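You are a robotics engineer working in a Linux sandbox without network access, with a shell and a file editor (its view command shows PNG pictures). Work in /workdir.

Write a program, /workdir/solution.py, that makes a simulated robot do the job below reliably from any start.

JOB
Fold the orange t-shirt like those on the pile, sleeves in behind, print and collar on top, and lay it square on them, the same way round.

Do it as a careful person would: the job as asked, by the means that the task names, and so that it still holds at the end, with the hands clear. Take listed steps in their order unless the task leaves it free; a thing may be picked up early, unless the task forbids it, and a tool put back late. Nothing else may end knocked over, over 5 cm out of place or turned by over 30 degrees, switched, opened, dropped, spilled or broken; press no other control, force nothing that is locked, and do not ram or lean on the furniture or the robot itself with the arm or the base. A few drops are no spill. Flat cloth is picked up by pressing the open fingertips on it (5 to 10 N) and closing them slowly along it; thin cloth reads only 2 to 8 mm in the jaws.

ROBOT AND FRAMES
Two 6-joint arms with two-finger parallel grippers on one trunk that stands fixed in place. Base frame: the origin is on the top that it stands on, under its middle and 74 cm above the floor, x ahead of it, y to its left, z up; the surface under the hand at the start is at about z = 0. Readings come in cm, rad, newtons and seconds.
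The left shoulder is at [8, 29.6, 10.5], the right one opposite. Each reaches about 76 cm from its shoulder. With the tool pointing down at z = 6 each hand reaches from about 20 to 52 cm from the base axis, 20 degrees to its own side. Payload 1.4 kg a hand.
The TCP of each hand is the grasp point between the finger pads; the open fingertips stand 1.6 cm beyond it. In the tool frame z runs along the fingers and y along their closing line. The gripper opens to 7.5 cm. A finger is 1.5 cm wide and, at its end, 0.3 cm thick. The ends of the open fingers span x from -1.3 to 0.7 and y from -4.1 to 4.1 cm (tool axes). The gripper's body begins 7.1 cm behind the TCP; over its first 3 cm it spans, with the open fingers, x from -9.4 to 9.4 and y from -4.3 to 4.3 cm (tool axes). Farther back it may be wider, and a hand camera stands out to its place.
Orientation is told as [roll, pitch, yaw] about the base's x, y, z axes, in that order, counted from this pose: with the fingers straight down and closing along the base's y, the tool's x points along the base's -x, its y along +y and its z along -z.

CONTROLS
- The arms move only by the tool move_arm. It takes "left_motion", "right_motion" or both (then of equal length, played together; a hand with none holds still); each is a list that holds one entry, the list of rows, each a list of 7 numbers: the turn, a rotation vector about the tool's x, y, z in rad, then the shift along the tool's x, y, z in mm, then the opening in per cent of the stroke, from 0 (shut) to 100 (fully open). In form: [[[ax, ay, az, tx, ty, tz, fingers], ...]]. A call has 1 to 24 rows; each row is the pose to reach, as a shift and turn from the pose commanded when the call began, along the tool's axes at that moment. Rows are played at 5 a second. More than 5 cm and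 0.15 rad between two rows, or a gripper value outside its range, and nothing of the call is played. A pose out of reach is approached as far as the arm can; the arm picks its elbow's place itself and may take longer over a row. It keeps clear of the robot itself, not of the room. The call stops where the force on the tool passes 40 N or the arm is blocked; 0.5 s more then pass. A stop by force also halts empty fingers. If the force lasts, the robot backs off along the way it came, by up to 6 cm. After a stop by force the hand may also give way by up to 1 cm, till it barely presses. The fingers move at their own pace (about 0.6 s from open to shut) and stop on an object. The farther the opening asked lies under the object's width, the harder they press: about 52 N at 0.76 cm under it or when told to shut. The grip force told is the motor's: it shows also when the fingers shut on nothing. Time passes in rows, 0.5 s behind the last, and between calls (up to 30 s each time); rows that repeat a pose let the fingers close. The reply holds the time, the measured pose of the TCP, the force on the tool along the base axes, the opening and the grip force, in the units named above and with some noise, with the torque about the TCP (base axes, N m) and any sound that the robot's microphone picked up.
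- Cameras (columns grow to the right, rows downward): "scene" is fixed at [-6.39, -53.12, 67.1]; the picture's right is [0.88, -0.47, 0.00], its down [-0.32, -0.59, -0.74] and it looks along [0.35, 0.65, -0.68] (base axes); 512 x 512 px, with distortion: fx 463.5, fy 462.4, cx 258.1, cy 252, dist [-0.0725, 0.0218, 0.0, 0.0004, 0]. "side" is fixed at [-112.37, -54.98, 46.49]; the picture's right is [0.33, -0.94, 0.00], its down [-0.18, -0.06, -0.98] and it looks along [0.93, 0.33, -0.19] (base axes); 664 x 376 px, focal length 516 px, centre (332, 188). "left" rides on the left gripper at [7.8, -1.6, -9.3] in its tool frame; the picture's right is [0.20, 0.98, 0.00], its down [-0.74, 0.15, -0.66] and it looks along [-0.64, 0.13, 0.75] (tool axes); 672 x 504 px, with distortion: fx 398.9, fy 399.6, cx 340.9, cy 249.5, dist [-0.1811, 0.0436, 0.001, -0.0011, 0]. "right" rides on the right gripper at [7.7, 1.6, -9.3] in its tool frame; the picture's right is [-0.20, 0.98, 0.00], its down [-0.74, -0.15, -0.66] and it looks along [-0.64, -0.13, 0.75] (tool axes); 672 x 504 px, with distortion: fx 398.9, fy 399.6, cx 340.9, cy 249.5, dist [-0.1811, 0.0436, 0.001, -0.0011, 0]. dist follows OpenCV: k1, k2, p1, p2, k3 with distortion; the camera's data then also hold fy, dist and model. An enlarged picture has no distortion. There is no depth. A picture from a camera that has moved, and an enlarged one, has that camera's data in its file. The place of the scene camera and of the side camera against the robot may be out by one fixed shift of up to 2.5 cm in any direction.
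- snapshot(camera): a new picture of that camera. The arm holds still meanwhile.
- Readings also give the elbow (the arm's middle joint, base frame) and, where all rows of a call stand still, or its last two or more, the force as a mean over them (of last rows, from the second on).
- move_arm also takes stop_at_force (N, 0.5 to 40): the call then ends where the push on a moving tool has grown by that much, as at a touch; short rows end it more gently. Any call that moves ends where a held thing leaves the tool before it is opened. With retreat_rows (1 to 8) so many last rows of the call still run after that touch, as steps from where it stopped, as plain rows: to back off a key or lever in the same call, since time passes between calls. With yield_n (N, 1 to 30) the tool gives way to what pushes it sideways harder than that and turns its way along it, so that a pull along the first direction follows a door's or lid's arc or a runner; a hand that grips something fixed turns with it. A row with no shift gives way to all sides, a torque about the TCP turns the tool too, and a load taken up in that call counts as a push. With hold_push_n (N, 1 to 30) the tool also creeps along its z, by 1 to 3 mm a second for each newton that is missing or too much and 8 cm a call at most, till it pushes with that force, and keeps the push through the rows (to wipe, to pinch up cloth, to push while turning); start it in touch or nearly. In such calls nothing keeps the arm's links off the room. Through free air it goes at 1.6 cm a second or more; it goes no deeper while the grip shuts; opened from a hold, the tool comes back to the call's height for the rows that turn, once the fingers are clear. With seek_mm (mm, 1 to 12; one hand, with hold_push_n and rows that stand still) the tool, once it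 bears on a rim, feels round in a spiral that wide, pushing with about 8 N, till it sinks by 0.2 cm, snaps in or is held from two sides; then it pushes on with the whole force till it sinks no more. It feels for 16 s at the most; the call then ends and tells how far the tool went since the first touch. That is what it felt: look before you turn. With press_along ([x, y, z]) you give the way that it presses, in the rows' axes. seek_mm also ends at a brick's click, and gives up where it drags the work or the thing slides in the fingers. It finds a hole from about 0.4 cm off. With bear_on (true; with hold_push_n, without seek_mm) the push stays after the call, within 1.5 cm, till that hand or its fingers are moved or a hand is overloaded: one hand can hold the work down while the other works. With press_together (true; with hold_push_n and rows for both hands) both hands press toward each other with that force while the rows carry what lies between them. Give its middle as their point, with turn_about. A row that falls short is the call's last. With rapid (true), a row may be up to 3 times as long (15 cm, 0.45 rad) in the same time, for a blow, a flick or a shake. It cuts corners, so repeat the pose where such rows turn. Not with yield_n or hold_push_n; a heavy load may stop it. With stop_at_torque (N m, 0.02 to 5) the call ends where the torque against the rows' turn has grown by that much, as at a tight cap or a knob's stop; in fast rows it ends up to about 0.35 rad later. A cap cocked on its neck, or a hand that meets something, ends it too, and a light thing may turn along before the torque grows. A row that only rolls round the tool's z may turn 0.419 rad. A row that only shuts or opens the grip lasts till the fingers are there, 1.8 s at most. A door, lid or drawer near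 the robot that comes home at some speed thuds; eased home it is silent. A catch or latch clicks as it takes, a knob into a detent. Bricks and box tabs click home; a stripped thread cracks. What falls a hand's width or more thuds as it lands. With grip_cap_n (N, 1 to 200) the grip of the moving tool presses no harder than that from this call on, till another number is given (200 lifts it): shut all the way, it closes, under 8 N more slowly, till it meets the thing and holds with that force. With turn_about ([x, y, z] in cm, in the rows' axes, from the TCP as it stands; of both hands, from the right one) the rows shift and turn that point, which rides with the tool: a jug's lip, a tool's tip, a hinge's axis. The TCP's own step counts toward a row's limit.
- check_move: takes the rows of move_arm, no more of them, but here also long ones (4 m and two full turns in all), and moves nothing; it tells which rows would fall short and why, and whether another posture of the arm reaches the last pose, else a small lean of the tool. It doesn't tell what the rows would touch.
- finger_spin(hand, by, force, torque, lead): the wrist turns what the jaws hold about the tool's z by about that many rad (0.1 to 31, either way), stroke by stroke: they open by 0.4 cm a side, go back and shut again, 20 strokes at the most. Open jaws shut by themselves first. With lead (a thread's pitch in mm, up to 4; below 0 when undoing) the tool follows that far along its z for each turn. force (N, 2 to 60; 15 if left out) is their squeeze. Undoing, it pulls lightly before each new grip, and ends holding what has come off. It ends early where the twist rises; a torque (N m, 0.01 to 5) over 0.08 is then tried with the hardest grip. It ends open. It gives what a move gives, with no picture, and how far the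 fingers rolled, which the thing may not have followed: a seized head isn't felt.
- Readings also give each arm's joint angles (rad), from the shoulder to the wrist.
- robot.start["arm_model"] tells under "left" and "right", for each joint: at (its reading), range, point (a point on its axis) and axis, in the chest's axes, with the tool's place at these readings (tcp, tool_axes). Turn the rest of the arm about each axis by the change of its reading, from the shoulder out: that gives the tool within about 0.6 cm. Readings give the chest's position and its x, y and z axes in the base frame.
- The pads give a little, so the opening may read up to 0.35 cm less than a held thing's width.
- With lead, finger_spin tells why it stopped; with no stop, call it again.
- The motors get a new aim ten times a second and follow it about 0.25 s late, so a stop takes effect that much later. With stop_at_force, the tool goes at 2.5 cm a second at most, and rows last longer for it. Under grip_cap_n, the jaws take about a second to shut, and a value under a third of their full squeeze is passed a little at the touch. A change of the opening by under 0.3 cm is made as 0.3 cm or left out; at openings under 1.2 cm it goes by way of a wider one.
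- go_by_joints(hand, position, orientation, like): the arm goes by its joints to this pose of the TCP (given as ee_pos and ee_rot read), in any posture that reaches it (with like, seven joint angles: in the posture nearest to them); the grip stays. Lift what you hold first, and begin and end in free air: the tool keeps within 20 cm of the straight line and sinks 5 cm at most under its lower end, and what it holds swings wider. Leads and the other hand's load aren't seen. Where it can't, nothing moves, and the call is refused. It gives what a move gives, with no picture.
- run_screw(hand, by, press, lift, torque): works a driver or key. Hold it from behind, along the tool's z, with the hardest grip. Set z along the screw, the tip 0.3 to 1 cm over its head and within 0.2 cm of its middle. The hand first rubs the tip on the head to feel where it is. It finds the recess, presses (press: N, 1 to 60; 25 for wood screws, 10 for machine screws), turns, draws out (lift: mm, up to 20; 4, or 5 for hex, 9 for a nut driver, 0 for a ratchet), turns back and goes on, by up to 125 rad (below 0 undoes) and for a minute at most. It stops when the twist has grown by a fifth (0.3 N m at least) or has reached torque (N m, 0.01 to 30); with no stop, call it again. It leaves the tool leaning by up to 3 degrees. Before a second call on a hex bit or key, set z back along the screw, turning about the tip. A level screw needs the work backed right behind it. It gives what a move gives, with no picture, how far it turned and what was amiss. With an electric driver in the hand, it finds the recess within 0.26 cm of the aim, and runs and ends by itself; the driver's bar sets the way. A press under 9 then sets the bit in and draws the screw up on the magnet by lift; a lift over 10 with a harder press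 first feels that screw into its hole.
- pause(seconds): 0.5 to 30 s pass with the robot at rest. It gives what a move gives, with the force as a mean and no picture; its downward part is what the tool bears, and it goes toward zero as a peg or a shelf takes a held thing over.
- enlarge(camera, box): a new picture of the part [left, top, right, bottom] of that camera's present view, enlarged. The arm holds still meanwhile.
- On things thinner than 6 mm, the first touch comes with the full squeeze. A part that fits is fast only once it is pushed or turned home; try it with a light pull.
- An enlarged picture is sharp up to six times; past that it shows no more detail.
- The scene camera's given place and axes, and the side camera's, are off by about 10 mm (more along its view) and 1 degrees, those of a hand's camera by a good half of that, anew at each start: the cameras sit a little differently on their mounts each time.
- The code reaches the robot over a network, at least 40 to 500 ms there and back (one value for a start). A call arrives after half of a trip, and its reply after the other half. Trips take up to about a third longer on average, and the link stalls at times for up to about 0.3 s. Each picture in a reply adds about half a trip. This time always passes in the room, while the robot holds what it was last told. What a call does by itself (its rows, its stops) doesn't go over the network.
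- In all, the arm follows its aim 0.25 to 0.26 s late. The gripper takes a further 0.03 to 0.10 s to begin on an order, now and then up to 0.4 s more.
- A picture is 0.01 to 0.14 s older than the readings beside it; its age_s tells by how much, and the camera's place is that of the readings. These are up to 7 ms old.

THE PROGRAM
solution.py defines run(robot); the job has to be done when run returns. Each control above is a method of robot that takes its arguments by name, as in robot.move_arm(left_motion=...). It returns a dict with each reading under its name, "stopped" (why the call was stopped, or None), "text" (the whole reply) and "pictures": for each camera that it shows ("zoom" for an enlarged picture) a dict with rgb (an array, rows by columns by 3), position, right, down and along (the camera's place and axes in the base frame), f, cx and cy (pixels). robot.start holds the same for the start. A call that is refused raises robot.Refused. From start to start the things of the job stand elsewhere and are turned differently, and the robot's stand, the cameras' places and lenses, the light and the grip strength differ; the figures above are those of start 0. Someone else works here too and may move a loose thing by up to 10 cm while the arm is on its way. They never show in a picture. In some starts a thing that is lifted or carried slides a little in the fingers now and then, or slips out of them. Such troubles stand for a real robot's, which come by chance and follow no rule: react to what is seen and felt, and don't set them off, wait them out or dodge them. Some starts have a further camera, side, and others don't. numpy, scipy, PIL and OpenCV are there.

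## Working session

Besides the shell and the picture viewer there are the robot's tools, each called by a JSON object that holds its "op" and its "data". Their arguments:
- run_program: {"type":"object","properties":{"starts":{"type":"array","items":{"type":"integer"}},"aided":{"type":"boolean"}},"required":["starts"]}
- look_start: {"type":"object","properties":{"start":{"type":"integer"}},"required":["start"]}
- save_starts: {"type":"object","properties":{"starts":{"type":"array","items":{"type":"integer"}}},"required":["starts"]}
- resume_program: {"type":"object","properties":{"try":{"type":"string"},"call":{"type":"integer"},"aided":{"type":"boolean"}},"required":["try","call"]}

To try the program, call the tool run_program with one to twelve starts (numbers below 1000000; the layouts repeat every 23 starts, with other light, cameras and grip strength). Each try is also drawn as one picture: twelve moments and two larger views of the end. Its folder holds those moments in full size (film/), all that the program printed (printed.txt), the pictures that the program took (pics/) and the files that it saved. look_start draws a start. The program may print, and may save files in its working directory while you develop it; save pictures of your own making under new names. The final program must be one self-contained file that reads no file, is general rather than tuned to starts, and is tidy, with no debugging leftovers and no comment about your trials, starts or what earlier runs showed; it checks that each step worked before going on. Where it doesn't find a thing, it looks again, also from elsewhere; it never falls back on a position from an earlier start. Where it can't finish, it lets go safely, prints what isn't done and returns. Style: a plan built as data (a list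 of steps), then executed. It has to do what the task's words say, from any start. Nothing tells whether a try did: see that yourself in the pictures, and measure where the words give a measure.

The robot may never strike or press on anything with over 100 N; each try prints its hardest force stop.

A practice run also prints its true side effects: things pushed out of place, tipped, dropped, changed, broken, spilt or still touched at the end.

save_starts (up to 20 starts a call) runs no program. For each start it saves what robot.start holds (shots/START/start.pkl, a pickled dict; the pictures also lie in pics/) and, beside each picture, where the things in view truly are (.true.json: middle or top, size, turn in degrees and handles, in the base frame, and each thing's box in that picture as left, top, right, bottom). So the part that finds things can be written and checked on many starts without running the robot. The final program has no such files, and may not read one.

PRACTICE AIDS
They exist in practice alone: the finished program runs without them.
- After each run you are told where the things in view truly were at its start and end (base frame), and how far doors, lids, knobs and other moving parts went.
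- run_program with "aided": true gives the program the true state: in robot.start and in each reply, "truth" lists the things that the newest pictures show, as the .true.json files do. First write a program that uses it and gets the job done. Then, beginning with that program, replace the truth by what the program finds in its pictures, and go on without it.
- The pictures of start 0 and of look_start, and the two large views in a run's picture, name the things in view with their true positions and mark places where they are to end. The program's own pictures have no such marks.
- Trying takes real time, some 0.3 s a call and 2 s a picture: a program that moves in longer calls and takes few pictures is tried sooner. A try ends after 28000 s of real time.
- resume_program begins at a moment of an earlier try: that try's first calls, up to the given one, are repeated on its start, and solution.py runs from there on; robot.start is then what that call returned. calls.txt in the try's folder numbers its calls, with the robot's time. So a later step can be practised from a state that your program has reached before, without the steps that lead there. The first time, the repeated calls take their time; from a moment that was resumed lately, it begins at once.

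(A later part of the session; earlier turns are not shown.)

```bash
cd /workdir; mkdir -p v; cat > mont.py <<'E'
import cv2,numpy as np,sys
def mont(ims,cols,scale=1.0,labels=None):
    ims=[cv2.resize(i,None,fx=scale,fy=scale,interpolation=cv2.INTER_AREA) for i in ims]
    h=max(i.shape[0] for i in ims);w=max(i.shape[1] for i in ims)
    rows=(len(ims)+cols-1)//cols
    M=np.zeros((rows*h,cols*w,3),np.uint8)
    for k,i in enumerate(ims):
        if i.ndim==2:i=cv2.cvtColor(i,cv2.COLOR_GRAY2BGR)
        r,c=divmod(k,cols);M[r*h:r*h+i.shape[0],c*w:c*w+i.shape[1]]=i
        if labels: cv2.putText(M,str(labels[k]),(c*w+3,r*h+14),0,0.45,(0,255,255),1,cv2.LINE_AA)
    return M
if __name__=='__main__':
    out,cols,scale=sys.argv[1],int(sys.argv[2]),float(sys.argv[3])
    f=sys.argv[4:]
    cv2.imwrite(out,mont([cv2.imread(x) for x in f],cols,scale,['/'.join(x.split('/')[-3:]).replace('/pics','').replace('.png','') for x in f]))
E
python3 mont.py v/a.png 4 0.8 $(for i in $(seq 0 11); do echo shots/$i/pics/000_scene.png; done)
python3 mont.py v/b.png 4 0.8 $(for i in $(seq 12 23); do echo shots/$i/pics/000_scene.png; done)
python3 mont.py v/c.png 3 0.8 $(for i in $(seq 0 11); do echo shots/$i/pics/000_side.png; done)
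python3 - <<'E'
import json,pickle
for i in list(range(26))+[46,47]:
    t=json.load(open(f'shots/{i}/pics/000_side.true.json'))
    s=pickle.load(open(f'shots/{i}/start.pkl','rb'))
    print(i,list(s['pictures']),s['pictures']['scene']['position'],s['pictures']['scene']['along'],s['pictures']['side']['position'])
    print('   ',t)
E
```

```text
0 ['scene', 'right', 'left', 'side'] [ -6.39 -53.12  67.1 ] [ 0.3493  0.6493 -0.6756] [-112.37  -54.98   46.49]
    {'time_s': 0.0, 'things': [{'name': 'orange t-shirt', 'centre': [16.4, -9.9, 2.6], 'corners': [[23.4, -23.7, 1.6], [23.1, -3.2, 2.2], [13.4, 4.2, 0.2], [3.8, -12.7, 0.8]], 'top_z': 8.0, 'own_corners': [[12.0, -12.3, 0.2], [17.9, -10.2, 2.7], [4.0, -11.7, 0.2], [21.2, -17.2, 0.1]], 'lies_open': 0.2, 'neck': [13.4, 2.3, 0.3], 'box': [283, 225, 378, 270]}, {'name': 'folded orange t-shirt', 'centre': [40.2, -42.7, 3.1], 'size': [21.5, 24.4, 2.1], 'yaw': -52.0, 'tilt': 0, 'foot_top_z': [2.1, 4.1], 'box': [410, 222, 503, 249]}, {'name': 'folded orange t-shirt', 'centre': [40.2, -43.0, 1.0], 'size': [21.5, 24.4, 2.1], 'yaw': -54.0, 'tilt': 0, 'foot_top_z': [-0.2, 2.2], 'box': [410, 233, 501, 257]}]}
1 ['scene', 'right', 'left', 'side'] [-5.63 47.92 71.36] [ 0.3586 -0.5832 -0.7288] [-69.62  35.23  60.36]
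    {'time_s': 0.0, 'things': [{'name': 'orange t-shirt', 'centre': [23.8, 13.0, 2.6], 'corners': [[27.4, 4.3, 2.2], [38.0, 10.4, 0.2], [26.1, 25.8, 0.8], [8.4, 12.0, 1.6]], 'top_z': 8.0, 'own_corners': [[23.3, 18.0, 0.2], [23.0, 11.8, 2.7], [27.0, 25.2, 0.2], [15.2, 11.4, 0.1]], 'lies_open': 0.2, 'neck': [36.3, 11.1, 0.3], 'box': [202, 244, 301, 318]}]}
2 ['scene', 'right', 'left', 'side'] [-3.62 57.05 71.94] [ 0.2949 -0.6872 -0.664 ] [-32.75 -58.57  42.82]
    {'time_s': 0.0, 'things': [{'name': 'orange t-shirt', 'centre': [19.9, -1.0, 2.6], 'corners': [[14.4, -15.5, 1.6], [25.2, -7.9, 4.3], [28.3, 10.7, 0.2], [9.4, 6.4, 0.8]], 'top_z': 8.0, 'own_corners': [[15.3, 0.6, 0.2], [20.7, -2.3, 2.7], [10.2, 7.0, 0.2], [17.8, -9.5, 0.1]], 'lies_open': 0.2, 'neck': [27.0, 9.5, 0.3], 'box': [220, 263, 352, 354]}, {'name': 'folded orange t-shirt', 'centre': [23.3, -51.9, 3.1], 'size': [21.5, 24.4, 2.1], 'yaw': -107.0, 'tilt': 0, 'foot_top_z': [2.1, 4.1], 'box': [600, 374, 640, 376]}, {'name': 'folded orange t-shirt', 'centre': [23.2, -51.6, 1.0], 'size': [21.5, 24.4, 2.1], 'yaw': -109.0, 'tilt': 0, 'foot_top_z': [-0.2, 2.2]}]}
3 ['scene', 'right', 'left', 'side'] [-13.41 -88.64 139.37] [ 0.2183  0.5595 -0.7996] [-30.55 -52.14  33.66]
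    {'time_s': 0.0, 'things': [{'name': 'orange t-shirt', 'centre': [18.9, -8.0, 2.6], 'corners': [[21.7, -23.2, 1.6], [27.2, -3.4, 2.2], [19.9, 6.4, 0.2], [6.0, -7.2, 0.8]], 'top_z': 8.0, 'own_corners': [[14.0, -9.0, 0.2], [20.3, -8.7, 2.7], [6.4, -6.2, 0.2], [21.5, -16.4, 0.1]], 'lies_open': 0.2, 'neck': [19.4, 4.6, 0.3], 'box': [233, 280, 383, 374]}, {'name': 'folded orange t-shirt', 'centre': [42.2, -31.5, 3.1], 'size': [21.5, 24.4, 2.1], 'yaw': -37.0, 'tilt': 0, 'foot_top_z': [2.1, 4.1], 'box': [470, 284, 664, 366]}, {'name': 'folded orange t-shirt', 'centre': [41.6, -30.8, 1.0], 'size': [21.5, 24.4, 2.1], 'yaw': -39.0, 'tilt': 0, 'foot_top_z': [-0.2, 2.2], 'box': [470, 306, 664, 376]}]}
4 ['scene', 'right', 'left', 'side'] [-6.01 61.96 64.78] [ 0.3335 -0.7536 -0.5664] [-24.73 -62.74  47.  ]
    {'time_s': 0.0, 'things': [{'name': 'orange t-shirt', 'centre': [12.8, 2.8, 2.6], 'corners': [[7.7, -11.8, 1.6], [22.3, 2.6, 2.2], [20.8, 14.8, 0.2], [2.0, 9.9, 0.8]], 'top_z': 8.0, 'own_corners': [[8.1, 4.3, 0.2], [13.6, 1.5, 2.7], [2.9, 10.5, 0.2], [10.9, -5.8, 0.1]], 'lies_open': 0.2, 'neck': [19.5, 13.5, 0.3], 'box': [201, 259, 314, 363]}, {'name': 'folded orange t-shirt', 'centre': [27.2, -49.5, 3.1], 'size': [21.5, 24.4, 2.1], 'yaw': -86.0, 'tilt': 0, 'foot_top_z': [2.1, 4.1]}, {'name': 'folded orange t-shirt', 'centre': [27.2, -49.0, 1.0], 'size': [21.5, 24.4, 2.1], 'yaw': -89.0, 'tilt': 0, 'foot_top_z': [-0.2, 2.2]}]}
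5 ['scene', 'right', 'left', 'side'] [ -8.81 -66.27 104.73] [ 0.2614  0.5669 -0.7812] [-21.93 -54.66  47.14]
    {'time_s': 0.0, 'things': [{'name': 'orange t-shirt', 'centre': [20.6, -12.6, 2.6], 'corners': [[23.7, -27.8, 1.6], [28.8, -8.0, 2.2], [21.4, 1.7, 0.2], [7.7, -12.1, 0.8]], 'top_z': 8.0, 'own_corners': [[15.8, -13.8, 0.2], [22.0, -13.3, 2.7], [8.1, -11.1, 0.2], [23.3, -21.0, 0.1]], 'lies_open': 0.2, 'neck': [20.9, -0.1, 0.3], 'box': [284, 275, 476, 376]}, {'name': 'folded orange t-shirt', 'centre': [44.2, -28.5, 3.1], 'size': [21.5, 24.4, 2.1], 'yaw': -63.0, 'tilt': 0, 'foot_top_z': [2.1, 4.1], 'box': [490, 259, 651, 373]}, {'name': 'folded orange t-shirt', 'centre': [43.9, -28.3, 1.0], 'size': [21.5, 24.4, 2.1], 'yaw': -65.0, 'tilt': 0, 'foot_top_z': [-0.2, 2.2], 'box': [480, 276, 637, 376]}]}
6 ['scene', 'right', 'left', 'side'] [-14.46 -47.33  67.36] [ 0.4595  0.5757 -0.6763] [-41.78 -89.46  36.66]
    {'time_s': 0.0, 'things': [{'name': 'orange t-shirt', 'centre': [17.8, -8.1, 2.6], 'corners': [[24.3, -22.2, 1.6], [24.7, -1.6, 2.2], [15.2, 6.0, 0.2], [5.1, -10.6, 0.8]], 'top_z': 8.0, 'own_corners': [[13.3, -10.3, 0.2], [19.3, -8.5, 2.7], [5.3, -9.5, 0.2], [22.4, -15.6, 0.1]], 'lies_open': 0.2, 'neck': [15.1, 4.2, 0.3], 'box': [222, 252, 355, 311]}, {'name': 'folded orange t-shirt', 'centre': [51.2, -37.1, 3.1], 'size': [21.5, 24.4, 2.1], 'yaw': -17.0, 'tilt': 0, 'foot_top_z': [2.1, 4.1], 'box': [430, 260, 578, 308]}, {'name': 'folded orange t-shirt', 'centre': [50.8, -37.2, 1.0], 'size': [21.5, 24.4, 2.1], 'yaw': -19.0, 'tilt': 0, 'foot_top_z': [-0.2, 2.2], 'box': [431, 279, 578, 320]}]}
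7 ['scene', 'right', 'left', 'side'] [  1.   -59.46  65.96] [ 0.2386  0.7157 -0.6564] [-56.63 -69.46  53.68]
    {'time_s': 0.0, 'things': [{'name': 'orange t-shirt', 'centre': [15.7, -5.8, 2.6], 'corners': [[20.8, -20.4, 1.6], [23.2, -0.1, 2.2], [14.6, 8.5, 0.2], [2.8, -6.9, 0.8]], 'top_z': 8.0, 'own_corners': [[11.1, -7.6, 0.2], [17.1, -6.3, 2.7], [3.1, -5.9, 0.2], [19.5, -13.7, 0.1]], 'lies_open': 0.2, 'neck': [14.3, 6.7, 0.3], 'box': [241, 247, 359, 316]}, {'name': 'folded orange t-shirt', 'centre': [48.1, -40.4, 3.1], 'size': [21.5, 24.4, 2.1], 'yaw': -53.0, 'tilt': 0, 'foot_top_z': [2.1, 4.1], 'box': [468, 245, 594, 301]}, {'name': 'folded orange t-shirt', 'centre': [48.1, -40.8, 1.0], 'size': [21.5, 24.4, 2.1], 'yaw': -56.0, 'tilt': 0, 'foot_top_z': [-0.2, 2.2], 'box': [466, 256, 589, 312]}]}
8 ['scene', 'right', 'left', 'side'] [ -2.25 -63.03  59.4 ] [ 0.2946  0.7789 -0.5537] [-63.49 -65.02  43.9 ]
    {'time_s': 0.0, 'things': [{'name': 'orange t-shirt', 'centre': [17.3, -5.6, 2.6], 'corners': [[24.1, -19.6, 1.6], [24.0, 1.0, 2.2], [14.4, 8.5, 0.2], [4.6, -8.3, 0.8]], 'top_z': 8.0, 'own_corners': [[12.9, -8.0, 0.2], [18.7, -6.0, 2.7], [4.8, -7.3, 0.2], [22.0, -13.1, 0.1]], 'lies_open': 0.2, 'neck': [14.4, 6.6, 0.3], 'box': [252, 247, 374, 311]}, {'name': 'folded orange t-shirt', 'centre': [40.8, -43.7, 3.1], 'size': [21.5, 24.4, 2.1], 'yaw': -51.0, 'tilt': 0, 'foot_top_z': [2.1, 4.1], 'box': [467, 257, 604, 306]}, {'name': 'folded orange t-shirt', 'centre': [40.8, -43.9, 1.0], 'size': [21.5, 24.4, 2.1], 'yaw': -53.0, 'tilt': 0, 'foot_top_z': [-0.2, 2.2], 'box': [466, 269, 600, 318]}]}
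9 ['scene', 'right', 'left', 'side'] [ -4.61 -66.45 107.6 ] [ 0.2132  0.5592 -0.8012] [-14.7  -64.58  41.73]
    {'time_s': 0.0, 'things': [{'name': 'orange t-shirt', 'centre': [16.2, -4.9, 2.6], 'corners': [[20.4, -19.8, 1.6], [24.0, 0.4, 2.2], [15.8, 9.5, 0.2], [3.3, -5.3, 0.8]], 'top_z': 8.0, 'own_corners': [[11.4, -6.4, 0.2], [17.6, -5.5, 2.7], [3.6, -4.3, 0.2], [19.5, -13.0, 0.1]], 'lies_open': 0.2, 'neck': [15.5, 7.7, 0.3], 'box': [234, 271, 372, 356]}, {'name': 'folded orange t-shirt', 'centre': [50.5, -45.1, 3.1], 'size': [21.5, 24.4, 2.1], 'yaw': -28.0, 'tilt': 0, 'foot_top_z': [2.1, 4.1], 'box': [620, 331, 664, 376]}, {'name': 'folded orange t-shirt', 'centre': [49.7, -44.6, 1.0], 'size': [21.5, 24.4, 2.1], 'yaw': -31.0, 'tilt': 0, 'foot_top_z': [-0.2, 2.2], 'box': [618, 349, 659, 376]}]}
10 ['scene', 'right', 'left', 'side'] [ 28.11 -49.47  81.08] [-0.1315  0.5313 -0.8369] [-45.19  46.57  35.63]
    {'time_s': 0.0, 'things': [{'name': 'orange t-shirt', 'centre': [21.9, 6.8, 2.6], 'corners': [[30.7, 3.4, 2.2], [33.5, 15.3, 0.2], [14.2, 17.1, 0.8], [12.1, -5.2, 1.6]], 'top_z': 8.0, 'own_corners': [[17.9, 9.8, 0.2], [22.2, 5.3, 2.7], [15.2, 17.4, 0.2], [17.2, -0.6, 0.1]], 'lies_open': 0.2, 'neck': [31.8, 14.5, 0.3], 'box': [235, 270, 415, 357]}, {'name': 'folded orange t-shirt', 'centre': [29.3, -27.9, 3.1], 'size': [21.5, 24.4, 2.1], 'yaw': -109.0, 'tilt': 0, 'foot_top_z': [2.1, 4.1], 'box': [385, 243, 515, 283]}, {'name': 'folded orange t-shirt', 'centre': [29.1, -27.5, 1.0], 'size': [21.5, 24.4, 2.1], 'yaw': -111.0, 'tilt': 0, 'foot_top_z': [-0.2, 2.2], 'box': [384, 256, 512, 295]}]}
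11 ['scene', 'right', 'left', 'side'] [  9.23 -51.51  77.64] [ 0.1077  0.5865 -0.8028] [-40.58 -34.32  39.28]
    {'time_s': 0.0, 'things': [{'name': 'orange t-shirt', 'centre': [19.4, -8.3, 2.6], 'corners': [[28.5, -20.9, 1.6], [25.0, -0.7, 2.2], [14.3, 5.1, 0.2], [7.4, -13.1, 0.8]], 'top_z': 8.0, 'own_corners': [[15.5, -11.3, 0.2], [21.0, -8.4, 2.7], [7.4, -12.0, 0.2], [25.4, -14.8, 0.1]], 'lies_open': 0.2, 'neck': [14.6, 3.3, 0.3], 'box': [309, 272, 521, 376]}, {'name': 'folded orange t-shirt', 'centre': [46.7, -26.1, 3.1], 'size': [21.5, 24.4, 2.1], 'yaw': -59.0, 'tilt': 0, 'foot_top_z': [2.1, 4.1], 'box': [506, 247, 664, 315]}, {'name': 'folded orange t-shirt', 'centre': [46.5, -26.1, 1.0], 'size': [21.5, 24.4, 2.1], 'yaw': -62.0, 'tilt': 0, 'foot_top_z': [-0.2, 2.2], 'box': [504, 260, 664, 331]}]}
12 ['scene', 'right', 'left', 'side'] [-42.98  59.32  82.89] [ 0.6125 -0.4925 -0.6183] [25.29 73.83 47.37]
    {'time_s': 0.0, 'things': [{'name': 'orange t-shirt', 'centre': [22.9, 15.1, 2.6], 'corners': [[11.4, 4.7, 1.6], [24.4, 6.5, 4.3], [35.6, 21.7, 0.2], [16.8, 26.5, 0.8]], 'top_z': 8.0, 'own_corners': [[19.4, 18.7, 0.2], [23.0, 13.6, 2.7], [17.8, 26.6, 0.2], [17.1, 8.5, 0.1]], 'lies_open': 0.2, 'neck': [33.9, 21.2, 0.3], 'box': [243, 250, 409, 373]}]}
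13 ['scene', 'right', 'left', 'side'] [-36.62  95.53 128.95] [ 0.3827 -0.6015 -0.7012] [-36.88  53.57  43.4 ]
    {'time_s': 0.0, 'things': [{'name': 'orange t-shirt', 'centre': [23.3, 4.4, 2.6], 'corners': [[26.2, -3.8, 4.3], [34.8, 13.0, 0.2], [15.4, 14.6, 0.8], [13.6, -7.7, 1.6]], 'top_z': 8.0, 'own_corners': [[19.3, 7.4, 0.2], [23.6, 2.9, 2.7], [16.4, 15.0, 0.2], [18.6, -3.1, 0.1]], 'lies_open': 0.2, 'neck': [33.1, 12.2, 0.3], 'box': [257, 263, 429, 357]}, {'name': 'folded orange t-shirt', 'centre': [28.7, -25.3, 3.1], 'size': [21.5, 24.4, 2.1], 'yaw': -63.0, 'tilt': 0, 'foot_top_z': [2.1, 4.1], 'box': [362, 220, 492, 273]}, {'name': 'folded orange t-shirt', 'centre': [28.3, -25.1, 1.0], 'size': [21.5, 24.4, 2.1], 'yaw': -66.0, 'tilt': 0, 'foot_top_z': [-0.2, 2.2], 'box': [363, 256, 479, 286]}]}
14 ['scene', 'right', 'left', 'side'] [-83.53 -60.09 106.84] [ 0.7137  0.3516 -0.6059] [-26.34 -55.81  34.87]
    {'time_s': 0.0, 'things': [{'name': 'orange t-shirt', 'centre': [19.1, -10.0, 2.6], 'corners': [[28.4, -8.1, 2.2], [24.3, 3.4, 0.2], [7.0, -5.5, 0.8], [17.4, -25.4, 1.6]], 'top_z': 8.0, 'own_corners': [[14.2, -9.6, 0.2], [20.2, -11.0, 2.7], [7.7, -4.7, 0.2], [19.2, -18.8, 0.1]], 'lies_open': 0.2, 'neck': [23.3, 1.9, 0.3], 'box': [171, 275, 308, 362]}, {'name': 'folded orange t-shirt', 'centre': [40.6, -37.4, 3.1], 'size': [21.5, 24.4, 2.1], 'yaw': -64.0, 'tilt': 0, 'foot_top_z': [2.1, 4.1], 'box': [449, 282, 632, 374]}, {'name': 'folded orange t-shirt', 'centre': [40.2, -37.1, 1.0], 'size': [21.5, 24.4, 2.1], 'yaw': -66.0, 'tilt': 0, 'foot_top_z': [-0.2, 2.2], 'box': [446, 300, 617, 376]}]}
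15 ['scene', 'right', 'left', 'side'] [-19.1   55.6   63.85] [ 0.513  -0.6611 -0.5476] [ 13.06 112.42  40.12]
    {'time_s': 0.0, 'things': [{'name': 'orange t-shirt', 'centre': [21.3, 4.1, 2.6], 'corners': [[13.6, -9.4, 1.6], [25.5, -3.5, 4.3], [31.3, 14.4, 0.2], [11.9, 13.0, 0.8]], 'top_z': 8.0, 'own_corners': [[16.9, 6.4, 0.2], [21.8, 2.7, 2.7], [12.8, 13.5, 0.2], [17.8, -4.0, 0.1]], 'lies_open': 0.2, 'neck': [29.7, 13.4, 0.3], 'box': [276, 233, 370, 288]}, {'name': 'folded orange t-shirt', 'centre': [28.9, -42.5, 3.1], 'size': [21.5, 24.4, 2.1], 'yaw': -102.0, 'tilt': 0, 'foot_top_z': [2.1, 4.1], 'box': [269, 198, 351, 220]}, {'name': 'folded orange t-shirt', 'centre': [28.7, -42.6, 1.0], 'size': [21.5, 24.4, 2.1], 'yaw': -105.0, 'tilt': 0, 'foot_top_z': [-0.2, 2.2], 'box': [270, 213, 354, 228]}]}
16 ['scene', 'right', 'left', 'side'] [ 69.55 -26.34  81.23] [-0.6961  0.2281 -0.6807] [-21.23 -59.88  40.47]
    {'time_s': 0.0, 'things': [{'name': 'orange t-shirt', 'centre': [18.2, -6.1, 2.6], 'corners': [[21.0, -21.4, 1.6], [26.5, -1.6, 2.2], [19.2, 8.2, 0.2], [5.3, -5.3, 0.8]], 'top_z': 8.0, 'own_corners': [[13.3, -7.2, 0.2], [19.5, -6.8, 2.7], [5.7, -4.4, 0.2], [20.8, -14.5, 0.1]], 'lies_open': 0.2, 'neck': [18.7, 6.4, 0.3], 'box': [221, 278, 361, 365]}, {'name': 'folded orange t-shirt', 'centre': [42.3, -42.5, 3.1], 'size': [21.5, 24.4, 2.1], 'yaw': -31.0, 'tilt': 0, 'foot_top_z': [2.1, 4.1], 'box': [534, 324, 664, 376]}, {'name': 'folded orange t-shirt', 'centre': [41.6, -41.9, 1.0], 'size': [21.5, 24.4, 2.1], 'yaw': -34.0, 'tilt': 0, 'foot_top_z': [-0.2, 2.2], 'box': [532, 348, 570, 376]}]}
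17 ['scene', 'right', 'left', 'side'] [-15.46 -14.38  82.6 ] [ 0.4273  0.2241 -0.8759] [-72.26 -46.11  43.02]
    {'time_s': 0.0, 'things': [{'name': 'orange t-shirt', 'centre': [19.1, -13.9, 2.6], 'corners': [[27.9, -10.5, 2.2], [22.0, 0.2, 0.2], [6.4, -11.4, 0.8], [19.8, -29.4, 1.6]], 'top_z': 8.0, 'own_corners': [[14.1, -14.3, 0.2], [20.3, -14.8, 2.7], [6.9, -10.5, 0.2], [20.5, -22.6, 0.1]], 'lies_open': 0.2, 'neck': [21.3, -1.5, 0.3], 'box': [305, 242, 443, 304]}, {'name': 'folded orange t-shirt', 'centre': [52.3, -37.1, 3.1], 'size': [21.5, 24.4, 2.1], 'yaw': -30.0, 'tilt': 0, 'foot_top_z': [2.1, 4.1], 'box': [459, 218, 566, 258]}, {'name': 'folded orange t-shirt', 'centre': [51.6, -36.5, 1.0], 'size': [21.5, 24.4, 2.1], 'yaw': -33.0, 'tilt': 0, 'foot_top_z': [-0.2, 2.2], 'box': [460, 240, 567, 268]}]}
18 ['scene', 'right', 'left', 'side'] [-17.02 -84.04  84.61] [ 0.3355  0.7185 -0.6093] [-40.35 -30.55  46.14]
    {'time_s': 0.0, 'things': [{'name': 'orange t-shirt', 'centre': [20.2, -7.0, 2.6], 'corners': [[29.1, -3.7, 2.2], [23.3, 7.1, 0.2], [7.6, -4.3, 0.8], [20.8, -22.5, 1.6]], 'top_z': 8.0, 'own_corners': [[15.3, -7.3, 0.2], [21.4, -7.9, 2.7], [8.1, -3.4, 0.2], [21.6, -15.7, 0.1]], 'lies_open': 0.2, 'neck': [22.6, 5.4, 0.3], 'box': [313, 269, 507, 375]}, {'name': 'folded orange t-shirt', 'centre': [40.6, -39.7, 3.1], 'size': [21.5, 24.4, 2.1], 'yaw': -18.0, 'tilt': 0, 'foot_top_z': [2.1, 4.1], 'box': [609, 261, 664, 350]}, {'name': 'folded orange t-shirt', 'centre': [40.2, -39.7, 1.0], 'size': [21.5, 24.4, 2.1], 'yaw': -21.0, 'tilt': 0, 'foot_top_z': [-0.2, 2.2], 'box': [609, 327, 664, 368]}]}
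19 ['scene', 'right', 'left', 'side'] [  8.11 -51.6   80.07] [ 0.1205  0.5912 -0.7975] [-20.65  63.78  49.66]
    {'time_s': 0.0, 'things': [{'name': 'orange t-shirt', 'centre': [19.6, -1.5, 2.6], 'corners': [[12.0, -15.1, 1.6], [28.9, -3.2, 2.2], [29.4, 8.9, 0.2], [10.1, 7.3, 0.8]], 'top_z': 8.0, 'own_corners': [[15.1, 0.8, 0.2], [20.2, -2.9, 2.7], [11.0, 7.8, 0.2], [16.2, -9.6, 0.1]], 'lies_open': 0.19, 'neck': [27.9, 7.9, 0.3], 'box': [307, 251, 442, 344]}, {'name': 'folded orange t-shirt', 'centre': [26.3, -36.9, 3.1], 'size': [21.5, 24.4, 2.1], 'yaw': -84.0, 'tilt': 0, 'foot_top_z': [2.1, 4.1], 'box': [363, 188, 477, 237]}, {'name': 'folded orange t-shirt', 'centre': [26.4, -36.2, 1.0], 'size': [21.5, 24.4, 2.1], 'yaw': -87.0, 'tilt': 0, 'foot_top_z': [-0.2, 2.2], 'box': [364, 219, 481, 248]}]}
20 ['scene', 'right', 'left', 'side'] [-57.88 -51.75  74.98] [ 0.7413  0.4155 -0.527 ] [-14.58 -65.89  37.17]
    {'time_s': 0.0, 'things': [{'name': 'orange t-shirt', 'centre': [17.4, -6.0, 2.6], 'corners': [[23.2, -20.4, 1.6], [24.7, 0.1, 2.2], [15.6, 8.2, 0.2], [4.6, -7.8, 0.8]], 'top_z': 8.0, 'own_corners': [[12.9, -8.0, 0.2], [18.9, -6.4, 2.7], [4.9, -6.8, 0.2], [21.6, -13.8, 0.1]], 'lies_open': 0.2, 'neck': [15.5, 6.4, 0.3], 'box': [209, 277, 392, 368]}, {'name': 'folded orange t-shirt', 'centre': [48.8, -43.2, 3.1], 'size': [21.5, 24.4, 2.1], 'yaw': -65.0, 'tilt': 0, 'foot_top_z': [2.1, 4.1], 'box': [599, 322, 664, 376]}, {'name': 'folded orange t-shirt', 'centre': [48.3, -42.9, 1.0], 'size': [21.5, 24.4, 2.1], 'yaw': -67.0, 'tilt': 0, 'foot_top_z': [-0.2, 2.2], 'box': [591, 341, 602, 376]}]}
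21 ['scene', 'right', 'left', 'side'] [34.63 64.35 63.77] [-0.3232 -0.7284 -0.6041] [-34.22  30.34  49.88]
    {'time_s': 0.0, 'things': [{'name': 'orange t-shirt', 'centre': [21.0, 18.4, 2.6], 'corners': [[7.7, 10.3, 1.6], [28.1, 12.2, 2.2], [34.7, 22.4, 0.2], [17.2, 30.7, 0.8]], 'top_z': 8.0, 'own_corners': [[18.3, 22.5, 0.2], [20.8, 16.8, 2.7], [18.2, 30.6, 0.2], [14.0, 13.0, 0.1]], 'lies_open': 0.2, 'neck': [32.9, 22.3, 0.3], 'box': [124, 273, 304, 376]}]}
22 ['scene', 'right', 'left', 'side'] [-30.13 -74.07  85.55] [ 0.4628  0.6287 -0.6249] [-76.26 -32.17  52.21]
    {'time_s': 0.0, 'things': [{'name': 'orange t-shirt', 'centre': [21.9, -9.3, 2.6], 'corners': [[28.8, -14.6, 4.3], [26.8, 4.2, 0.2], [9.7, -5.0, 0.8], [20.4, -24.8, 1.6]], 'top_z': 8.0, 'own_corners': [[16.9, -9.0, 0.2], [23.0, -10.4, 2.7], [10.4, -4.2, 0.2], [22.0, -18.2, 0.1]], 'lies_open': 0.2, 'neck': [25.8, 2.6, 0.3], 'box': [329, 247, 462, 310]}, {'name': 'folded orange t-shirt', 'centre': [39.1, -35.3, 3.1], 'size': [21.5, 24.4, 2.1], 'yaw': -43.0, 'tilt': 0, 'foot_top_z': [2.1, 4.1], 'box': [457, 236, 595, 292]}, {'name': 'folded orange t-shirt', 'centre': [38.6, -35.1, 1.0], 'size': [21.5, 24.4, 2.1], 'yaw': -45.0, 'tilt': 0, 'foot_top_z': [-0.2, 2.2], 'box': [457, 257, 594, 303]}]}
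23 ['scene', 'right', 'left', 'side'] [-29.96 -15.36  69.57] [ 0.6877  0.1351 -0.7133] [-78.44 -31.89  40.  ]
    {'time_s': 0.0, 'things': [{'name': 'orange t-shirt', 'centre': [16.4, -9.9, 2.6], 'corners': [[23.4, -23.7, 1.6], [23.1, -3.2, 2.2], [13.4, 4.2, 0.2], [3.8, -12.7, 0.8]], 'top_z': 8.0, 'own_corners': [[12.0, -12.3, 0.2], [17.9, -10.2, 2.7], [4.0, -11.7, 0.2], [21.2, -17.2, 0.1]], 'lies_open': 0.2, 'neck': [13.4, 2.3, 0.3], 'box': [328, 251, 465, 322]}, {'name': 'folded orange t-shirt', 'centre': [40.2, -42.7, 3.1], 'size': [21.5, 24.4, 2.1], 'yaw': -52.0, 'tilt': 0, 'foot_top_z': [2.1, 4.1], 'box': [519, 243, 640, 286]}, {'name': 'folded orange t-shirt', 'centre': [40.2, -43.0, 1.0], 'size': [21.5, 24.4, 2.1], 'yaw': -54.0, 'tilt': 0, 'foot_top_z': [-0.2, 2.2], 'box': [524, 266, 639, 297]}]}
24 ['scene', 'right', 'left', 'side'] [-59.29  72.14 121.78] [ 0.5554 -0.4362 -0.708 ] [-31.34  42.62  44.96]
    {'time_s': 0.0, 'things': [{'name': 'orange t-shirt', 'centre': [23.8, 13.0, 2.6], 'corners': [[27.4, 4.3, 2.2], [38.0, 10.4, 0.2], [26.1, 25.8, 0.8], [8.4, 12.0, 1.6]], 'top_z': 8.0, 'own_corners': [[23.3, 18.0, 0.2], [23.0, 11.8, 2.7], [27.0, 25.2, 0.2], [15.2, 11.4, 0.1]], 'lies_open': 0.2, 'neck': [36.3, 11.1, 0.3], 'box': [227, 260, 360, 363]}]}
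25 ['scene', 'right', 'left', 'side'] [-26.7  -47.54  67.56] [ 0.6078  0.5467 -0.5759] [-30.58  61.3   39.46]
    {'time_s': 0.0, 'things': [{'name': 'orange t-shirt', 'centre': [19.9, -1.0, 2.6], 'corners': [[14.4, -15.5, 1.6], [25.2, -7.9, 4.3], [28.3, 10.7, 0.2], [9.4, 6.4, 0.8]], 'top_z': 8.0, 'own_corners': [[15.3, 0.6, 0.2], [20.7, -2.3, 2.7], [10.2, 7.0, 0.2], [17.8, -9.5, 0.1]], 'lies_open': 0.2, 'neck': [27.0, 9.5, 0.3], 'box': [276, 260, 427, 348]}, {'name': 'folded orange t-shirt', 'centre': [23.3, -51.9, 3.1], 'size': [21.5, 24.4, 2.1], 'yaw': -107.0, 'tilt': 0, 'foot_top_z': [2.1, 4.1], 'box': [418, 211, 540, 241]}, {'name': 'folded orange t-shirt', 'centre': [23.2, -51.6, 1.0], 'size': [21.5, 24.4, 2.1], 'yaw': -109.0, 'tilt': 0, 'foot_top_z': [-0.2, 2.2], 'box': [418, 226, 540, 250]}]}
46 ['scene', 'right', 'left', 'side'] [-57.57 -71.82 125.16] [ 0.5306  0.4383 -0.7255] [-14.91 -60.92  46.36]
    {'time_s': 0.0, 'things': [{'name': 'orange t-shirt', 'centre': [16.4, -9.9, 2.6], 'corners': [[23.4, -23.7, 1.6], [23.1, -3.2, 2.2], [13.4, 4.2, 0.2], [3.8, -12.7, 0.8]], 'top_z': 8.0, 'own_corners': [[12.0, -12.3, 0.2], [17.9, -10.2, 2.7], [4.0, -11.7, 0.2], [21.2, -17.2, 0.1]], 'lies_open': 0.2, 'neck': [13.4, 2.3, 0.3], 'box': [252, 262, 439, 366]}, {'name': 'folded orange t-shirt', 'centre': [40.2, -42.7, 3.1], 'size': [21.5, 24.4, 2.1], 'yaw': -52.0, 'tilt': 0, 'foot_top_z': [2.1, 4.1], 'box': [561, 315, 664, 376]}, {'name': 'folded orange t-shirt', 'centre': [40.2, -43.0, 1.0], 'size': [21.5, 24.4, 2.1], 'yaw': -54.0, 'tilt': 0, 'foot_top_z': [-0.2, 2.2], 'box': [557, 336, 573, 376]}]}
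47 ['scene', 'right', 'left', 'side'] [-25.33  59.23  99.44] [ 0.4395 -0.4937 -0.7504] [22.42 75.24 44.45]
    {'time_s': 0.0, 'things': [{'name': 'orange t-shirt', 'centre': [23.8, 13.0, 2.6], 'corners': [[27.4, 4.3, 2.2], [38.0, 10.4, 0.2], [26.1, 25.8, 0.8], [8.4, 12.0, 1.6]], 'top_z': 8.0, 'own_corners': [[23.3, 18.0, 0.2], [23.0, 11.8, 2.7], [27.0, 25.2, 0.2], [15.2, 11.4, 0.1]], 'lies_open': 0.2, 'neck': [36.3, 11.1, 0.3], 'box': [198, 248, 401, 369]}]}
```

View /workdir/v/a.png

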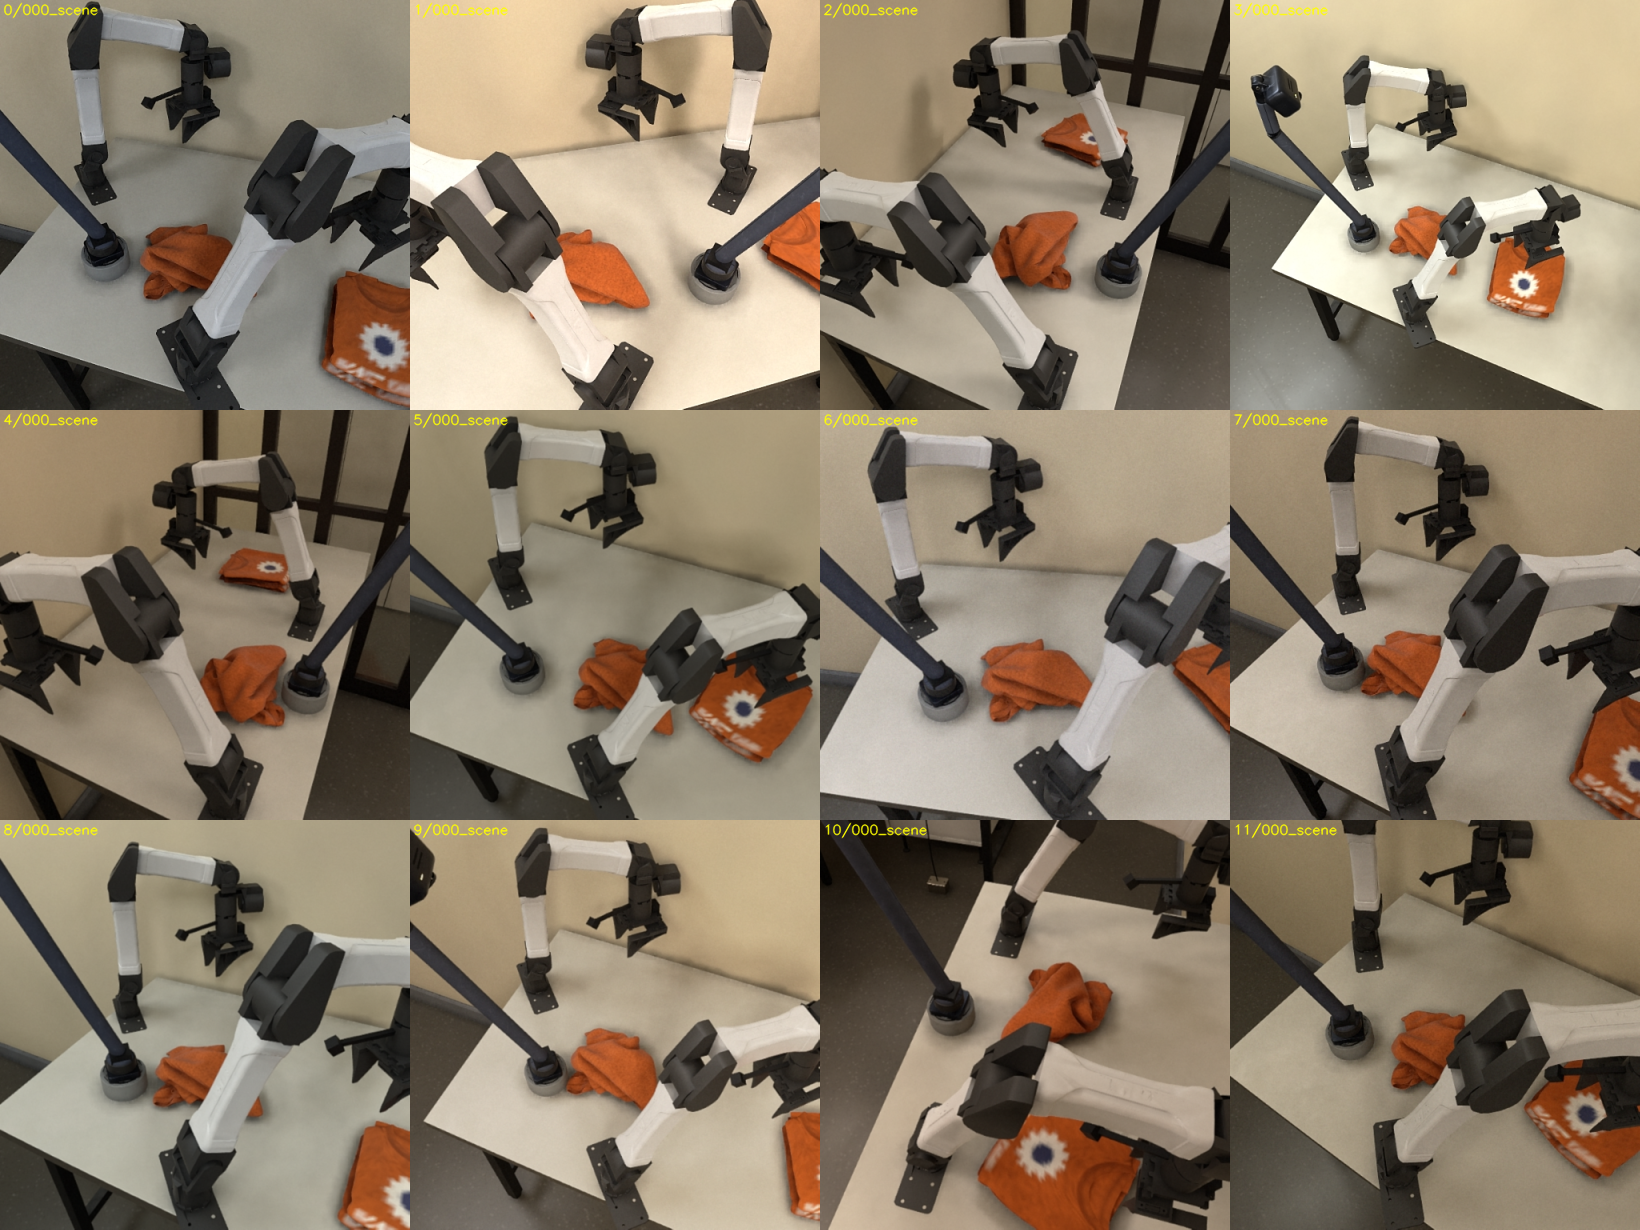

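View /workdir/v/b.png

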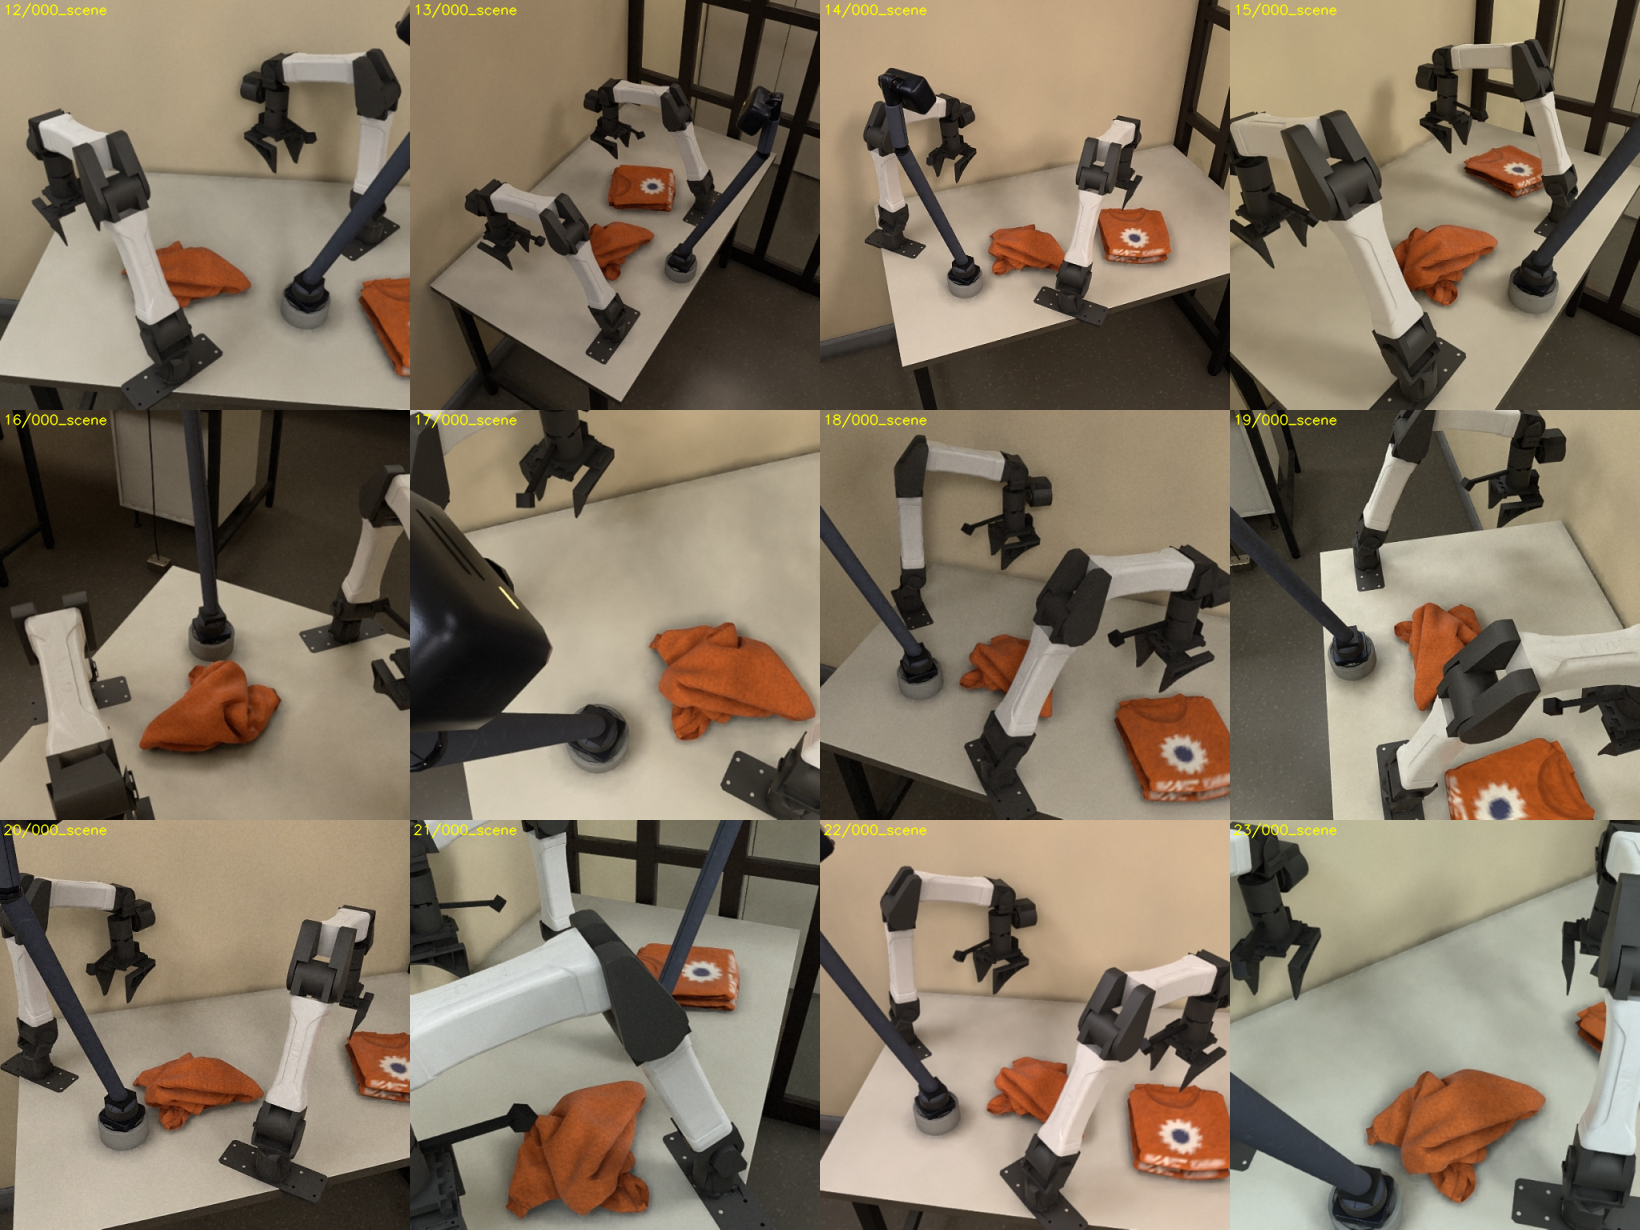

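View /workdir/v/c.png

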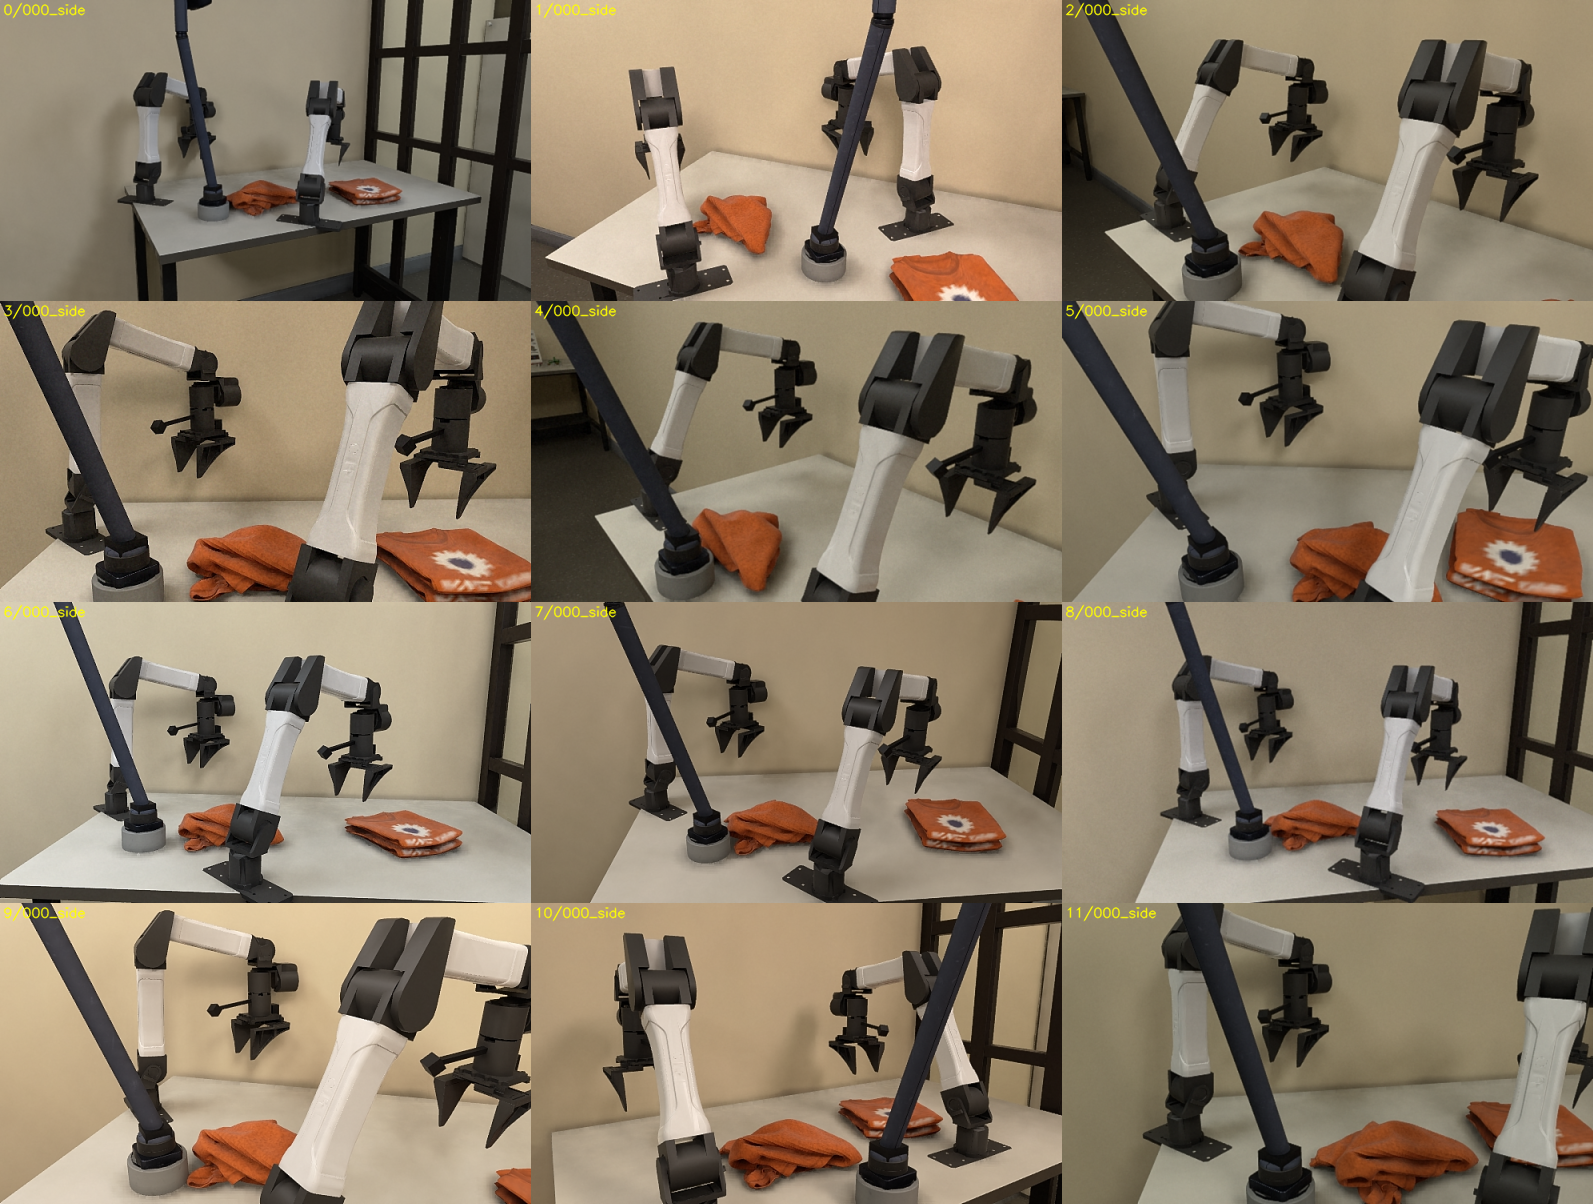

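```bash
cd /workdir; cat > tl.py <<'E'
import numpy as np,cv2,json,pickle
from mont import mont
def proj(c,P):
    d=np.asarray(P,float)-np.array(c['position'])
    z=d@np.array(c['along']);x=d@np.array(c['right'])/z;y=d@np.array(c['down'])/z
    r2=x*x+y*y
    if 'dist' in c:
        k1,k2,p1,p2,k3=c['dist'];g=1+k1*r2+k2*r2*r2+k3*r2**3
        x,y=x*g+2*p1*x*y+p2*(r2+2*x*x),y*g+p1*(r2+2*y*y)+2*p2*x*y
    u=c['f']*x+c['cx'];v=c.get('fy',c['f'])*y+c['cy']
    bad=(z<1)|(r2>2.2)
    return np.stack([np.where(bad,-1e4,u),np.where(bad,-1e4,v)],-1)
def top(c,img,x0=-40,x1=90,y0=-90,y1=60,res=0.4,z=0):
    X,Y=np.meshgrid(np.arange(x1,x0,-res),np.arange(y1,y0,-res),indexing='ij')
    uv=proj(c,np.stack([X,Y,X*0+z],-1)).astype(np.float32)
    return cv2.remap(img,uv[...,0],uv[...,1],cv2.INTER_LINEAR)
E
python3 - <<'E'
from tl import *
ims=[]
for i in range(23):
    s=pickle.load(open(f'shots/{i}/start.pkl','rb'))
    T={}
    for c in ['scene','side','left','right']:
        for t in json.load(open(f'shots/{i}/pics/000_{c}.true.json'))['things']:
            T[(t['name'],t['centre'][2])]=t
    p=T[('folded orange t-shirt',3.1)];h=T[('orange t-shirt',2.6)]
    d=np.array(h['neck'])-h['centre']
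    print(i,p['centre'],p['yaw'],h['centre'],round(np.degrees(np.arctan2(d[1],d[0]))),s['left_ee_pos'],s['right_ee_pos'],len(T))
    acc=[]
    for c in ['scene','side','left','right']:
        acc.append(top(s['pictures'][c],s['pictures'][c]['rgb'][...,::-1].copy(),res=0.5))
    im=np.max(acc,0)
    for g in range(-40,91,20): cv2.line(im,(0,int((90-g)*2)),(300,int((90-g)*2)),(255,0,0) if g else (0,0,255),1)
    for g in range(-80,61,20): cv2.line(im,(int((60-g)*2),0),(int((60-g)*2),260),(255,0,0) if g else (0,0,255),1)
    ims.append(im)
cv2.imwrite('v/a.png',mont(ims,6,1,list(range(23))))
E
```

```text
0 [40.2, -42.7, 3.1] -52.0 [16.4, -9.9, 2.6] 104 [29.83, 24.09, 12.54] [39.86, -29.34, 12.18] 3Traceback (most recent call last):
  File "<stdin>", line 9, in <module>
KeyError: ('folded orange t-shirt', 3.1)
```

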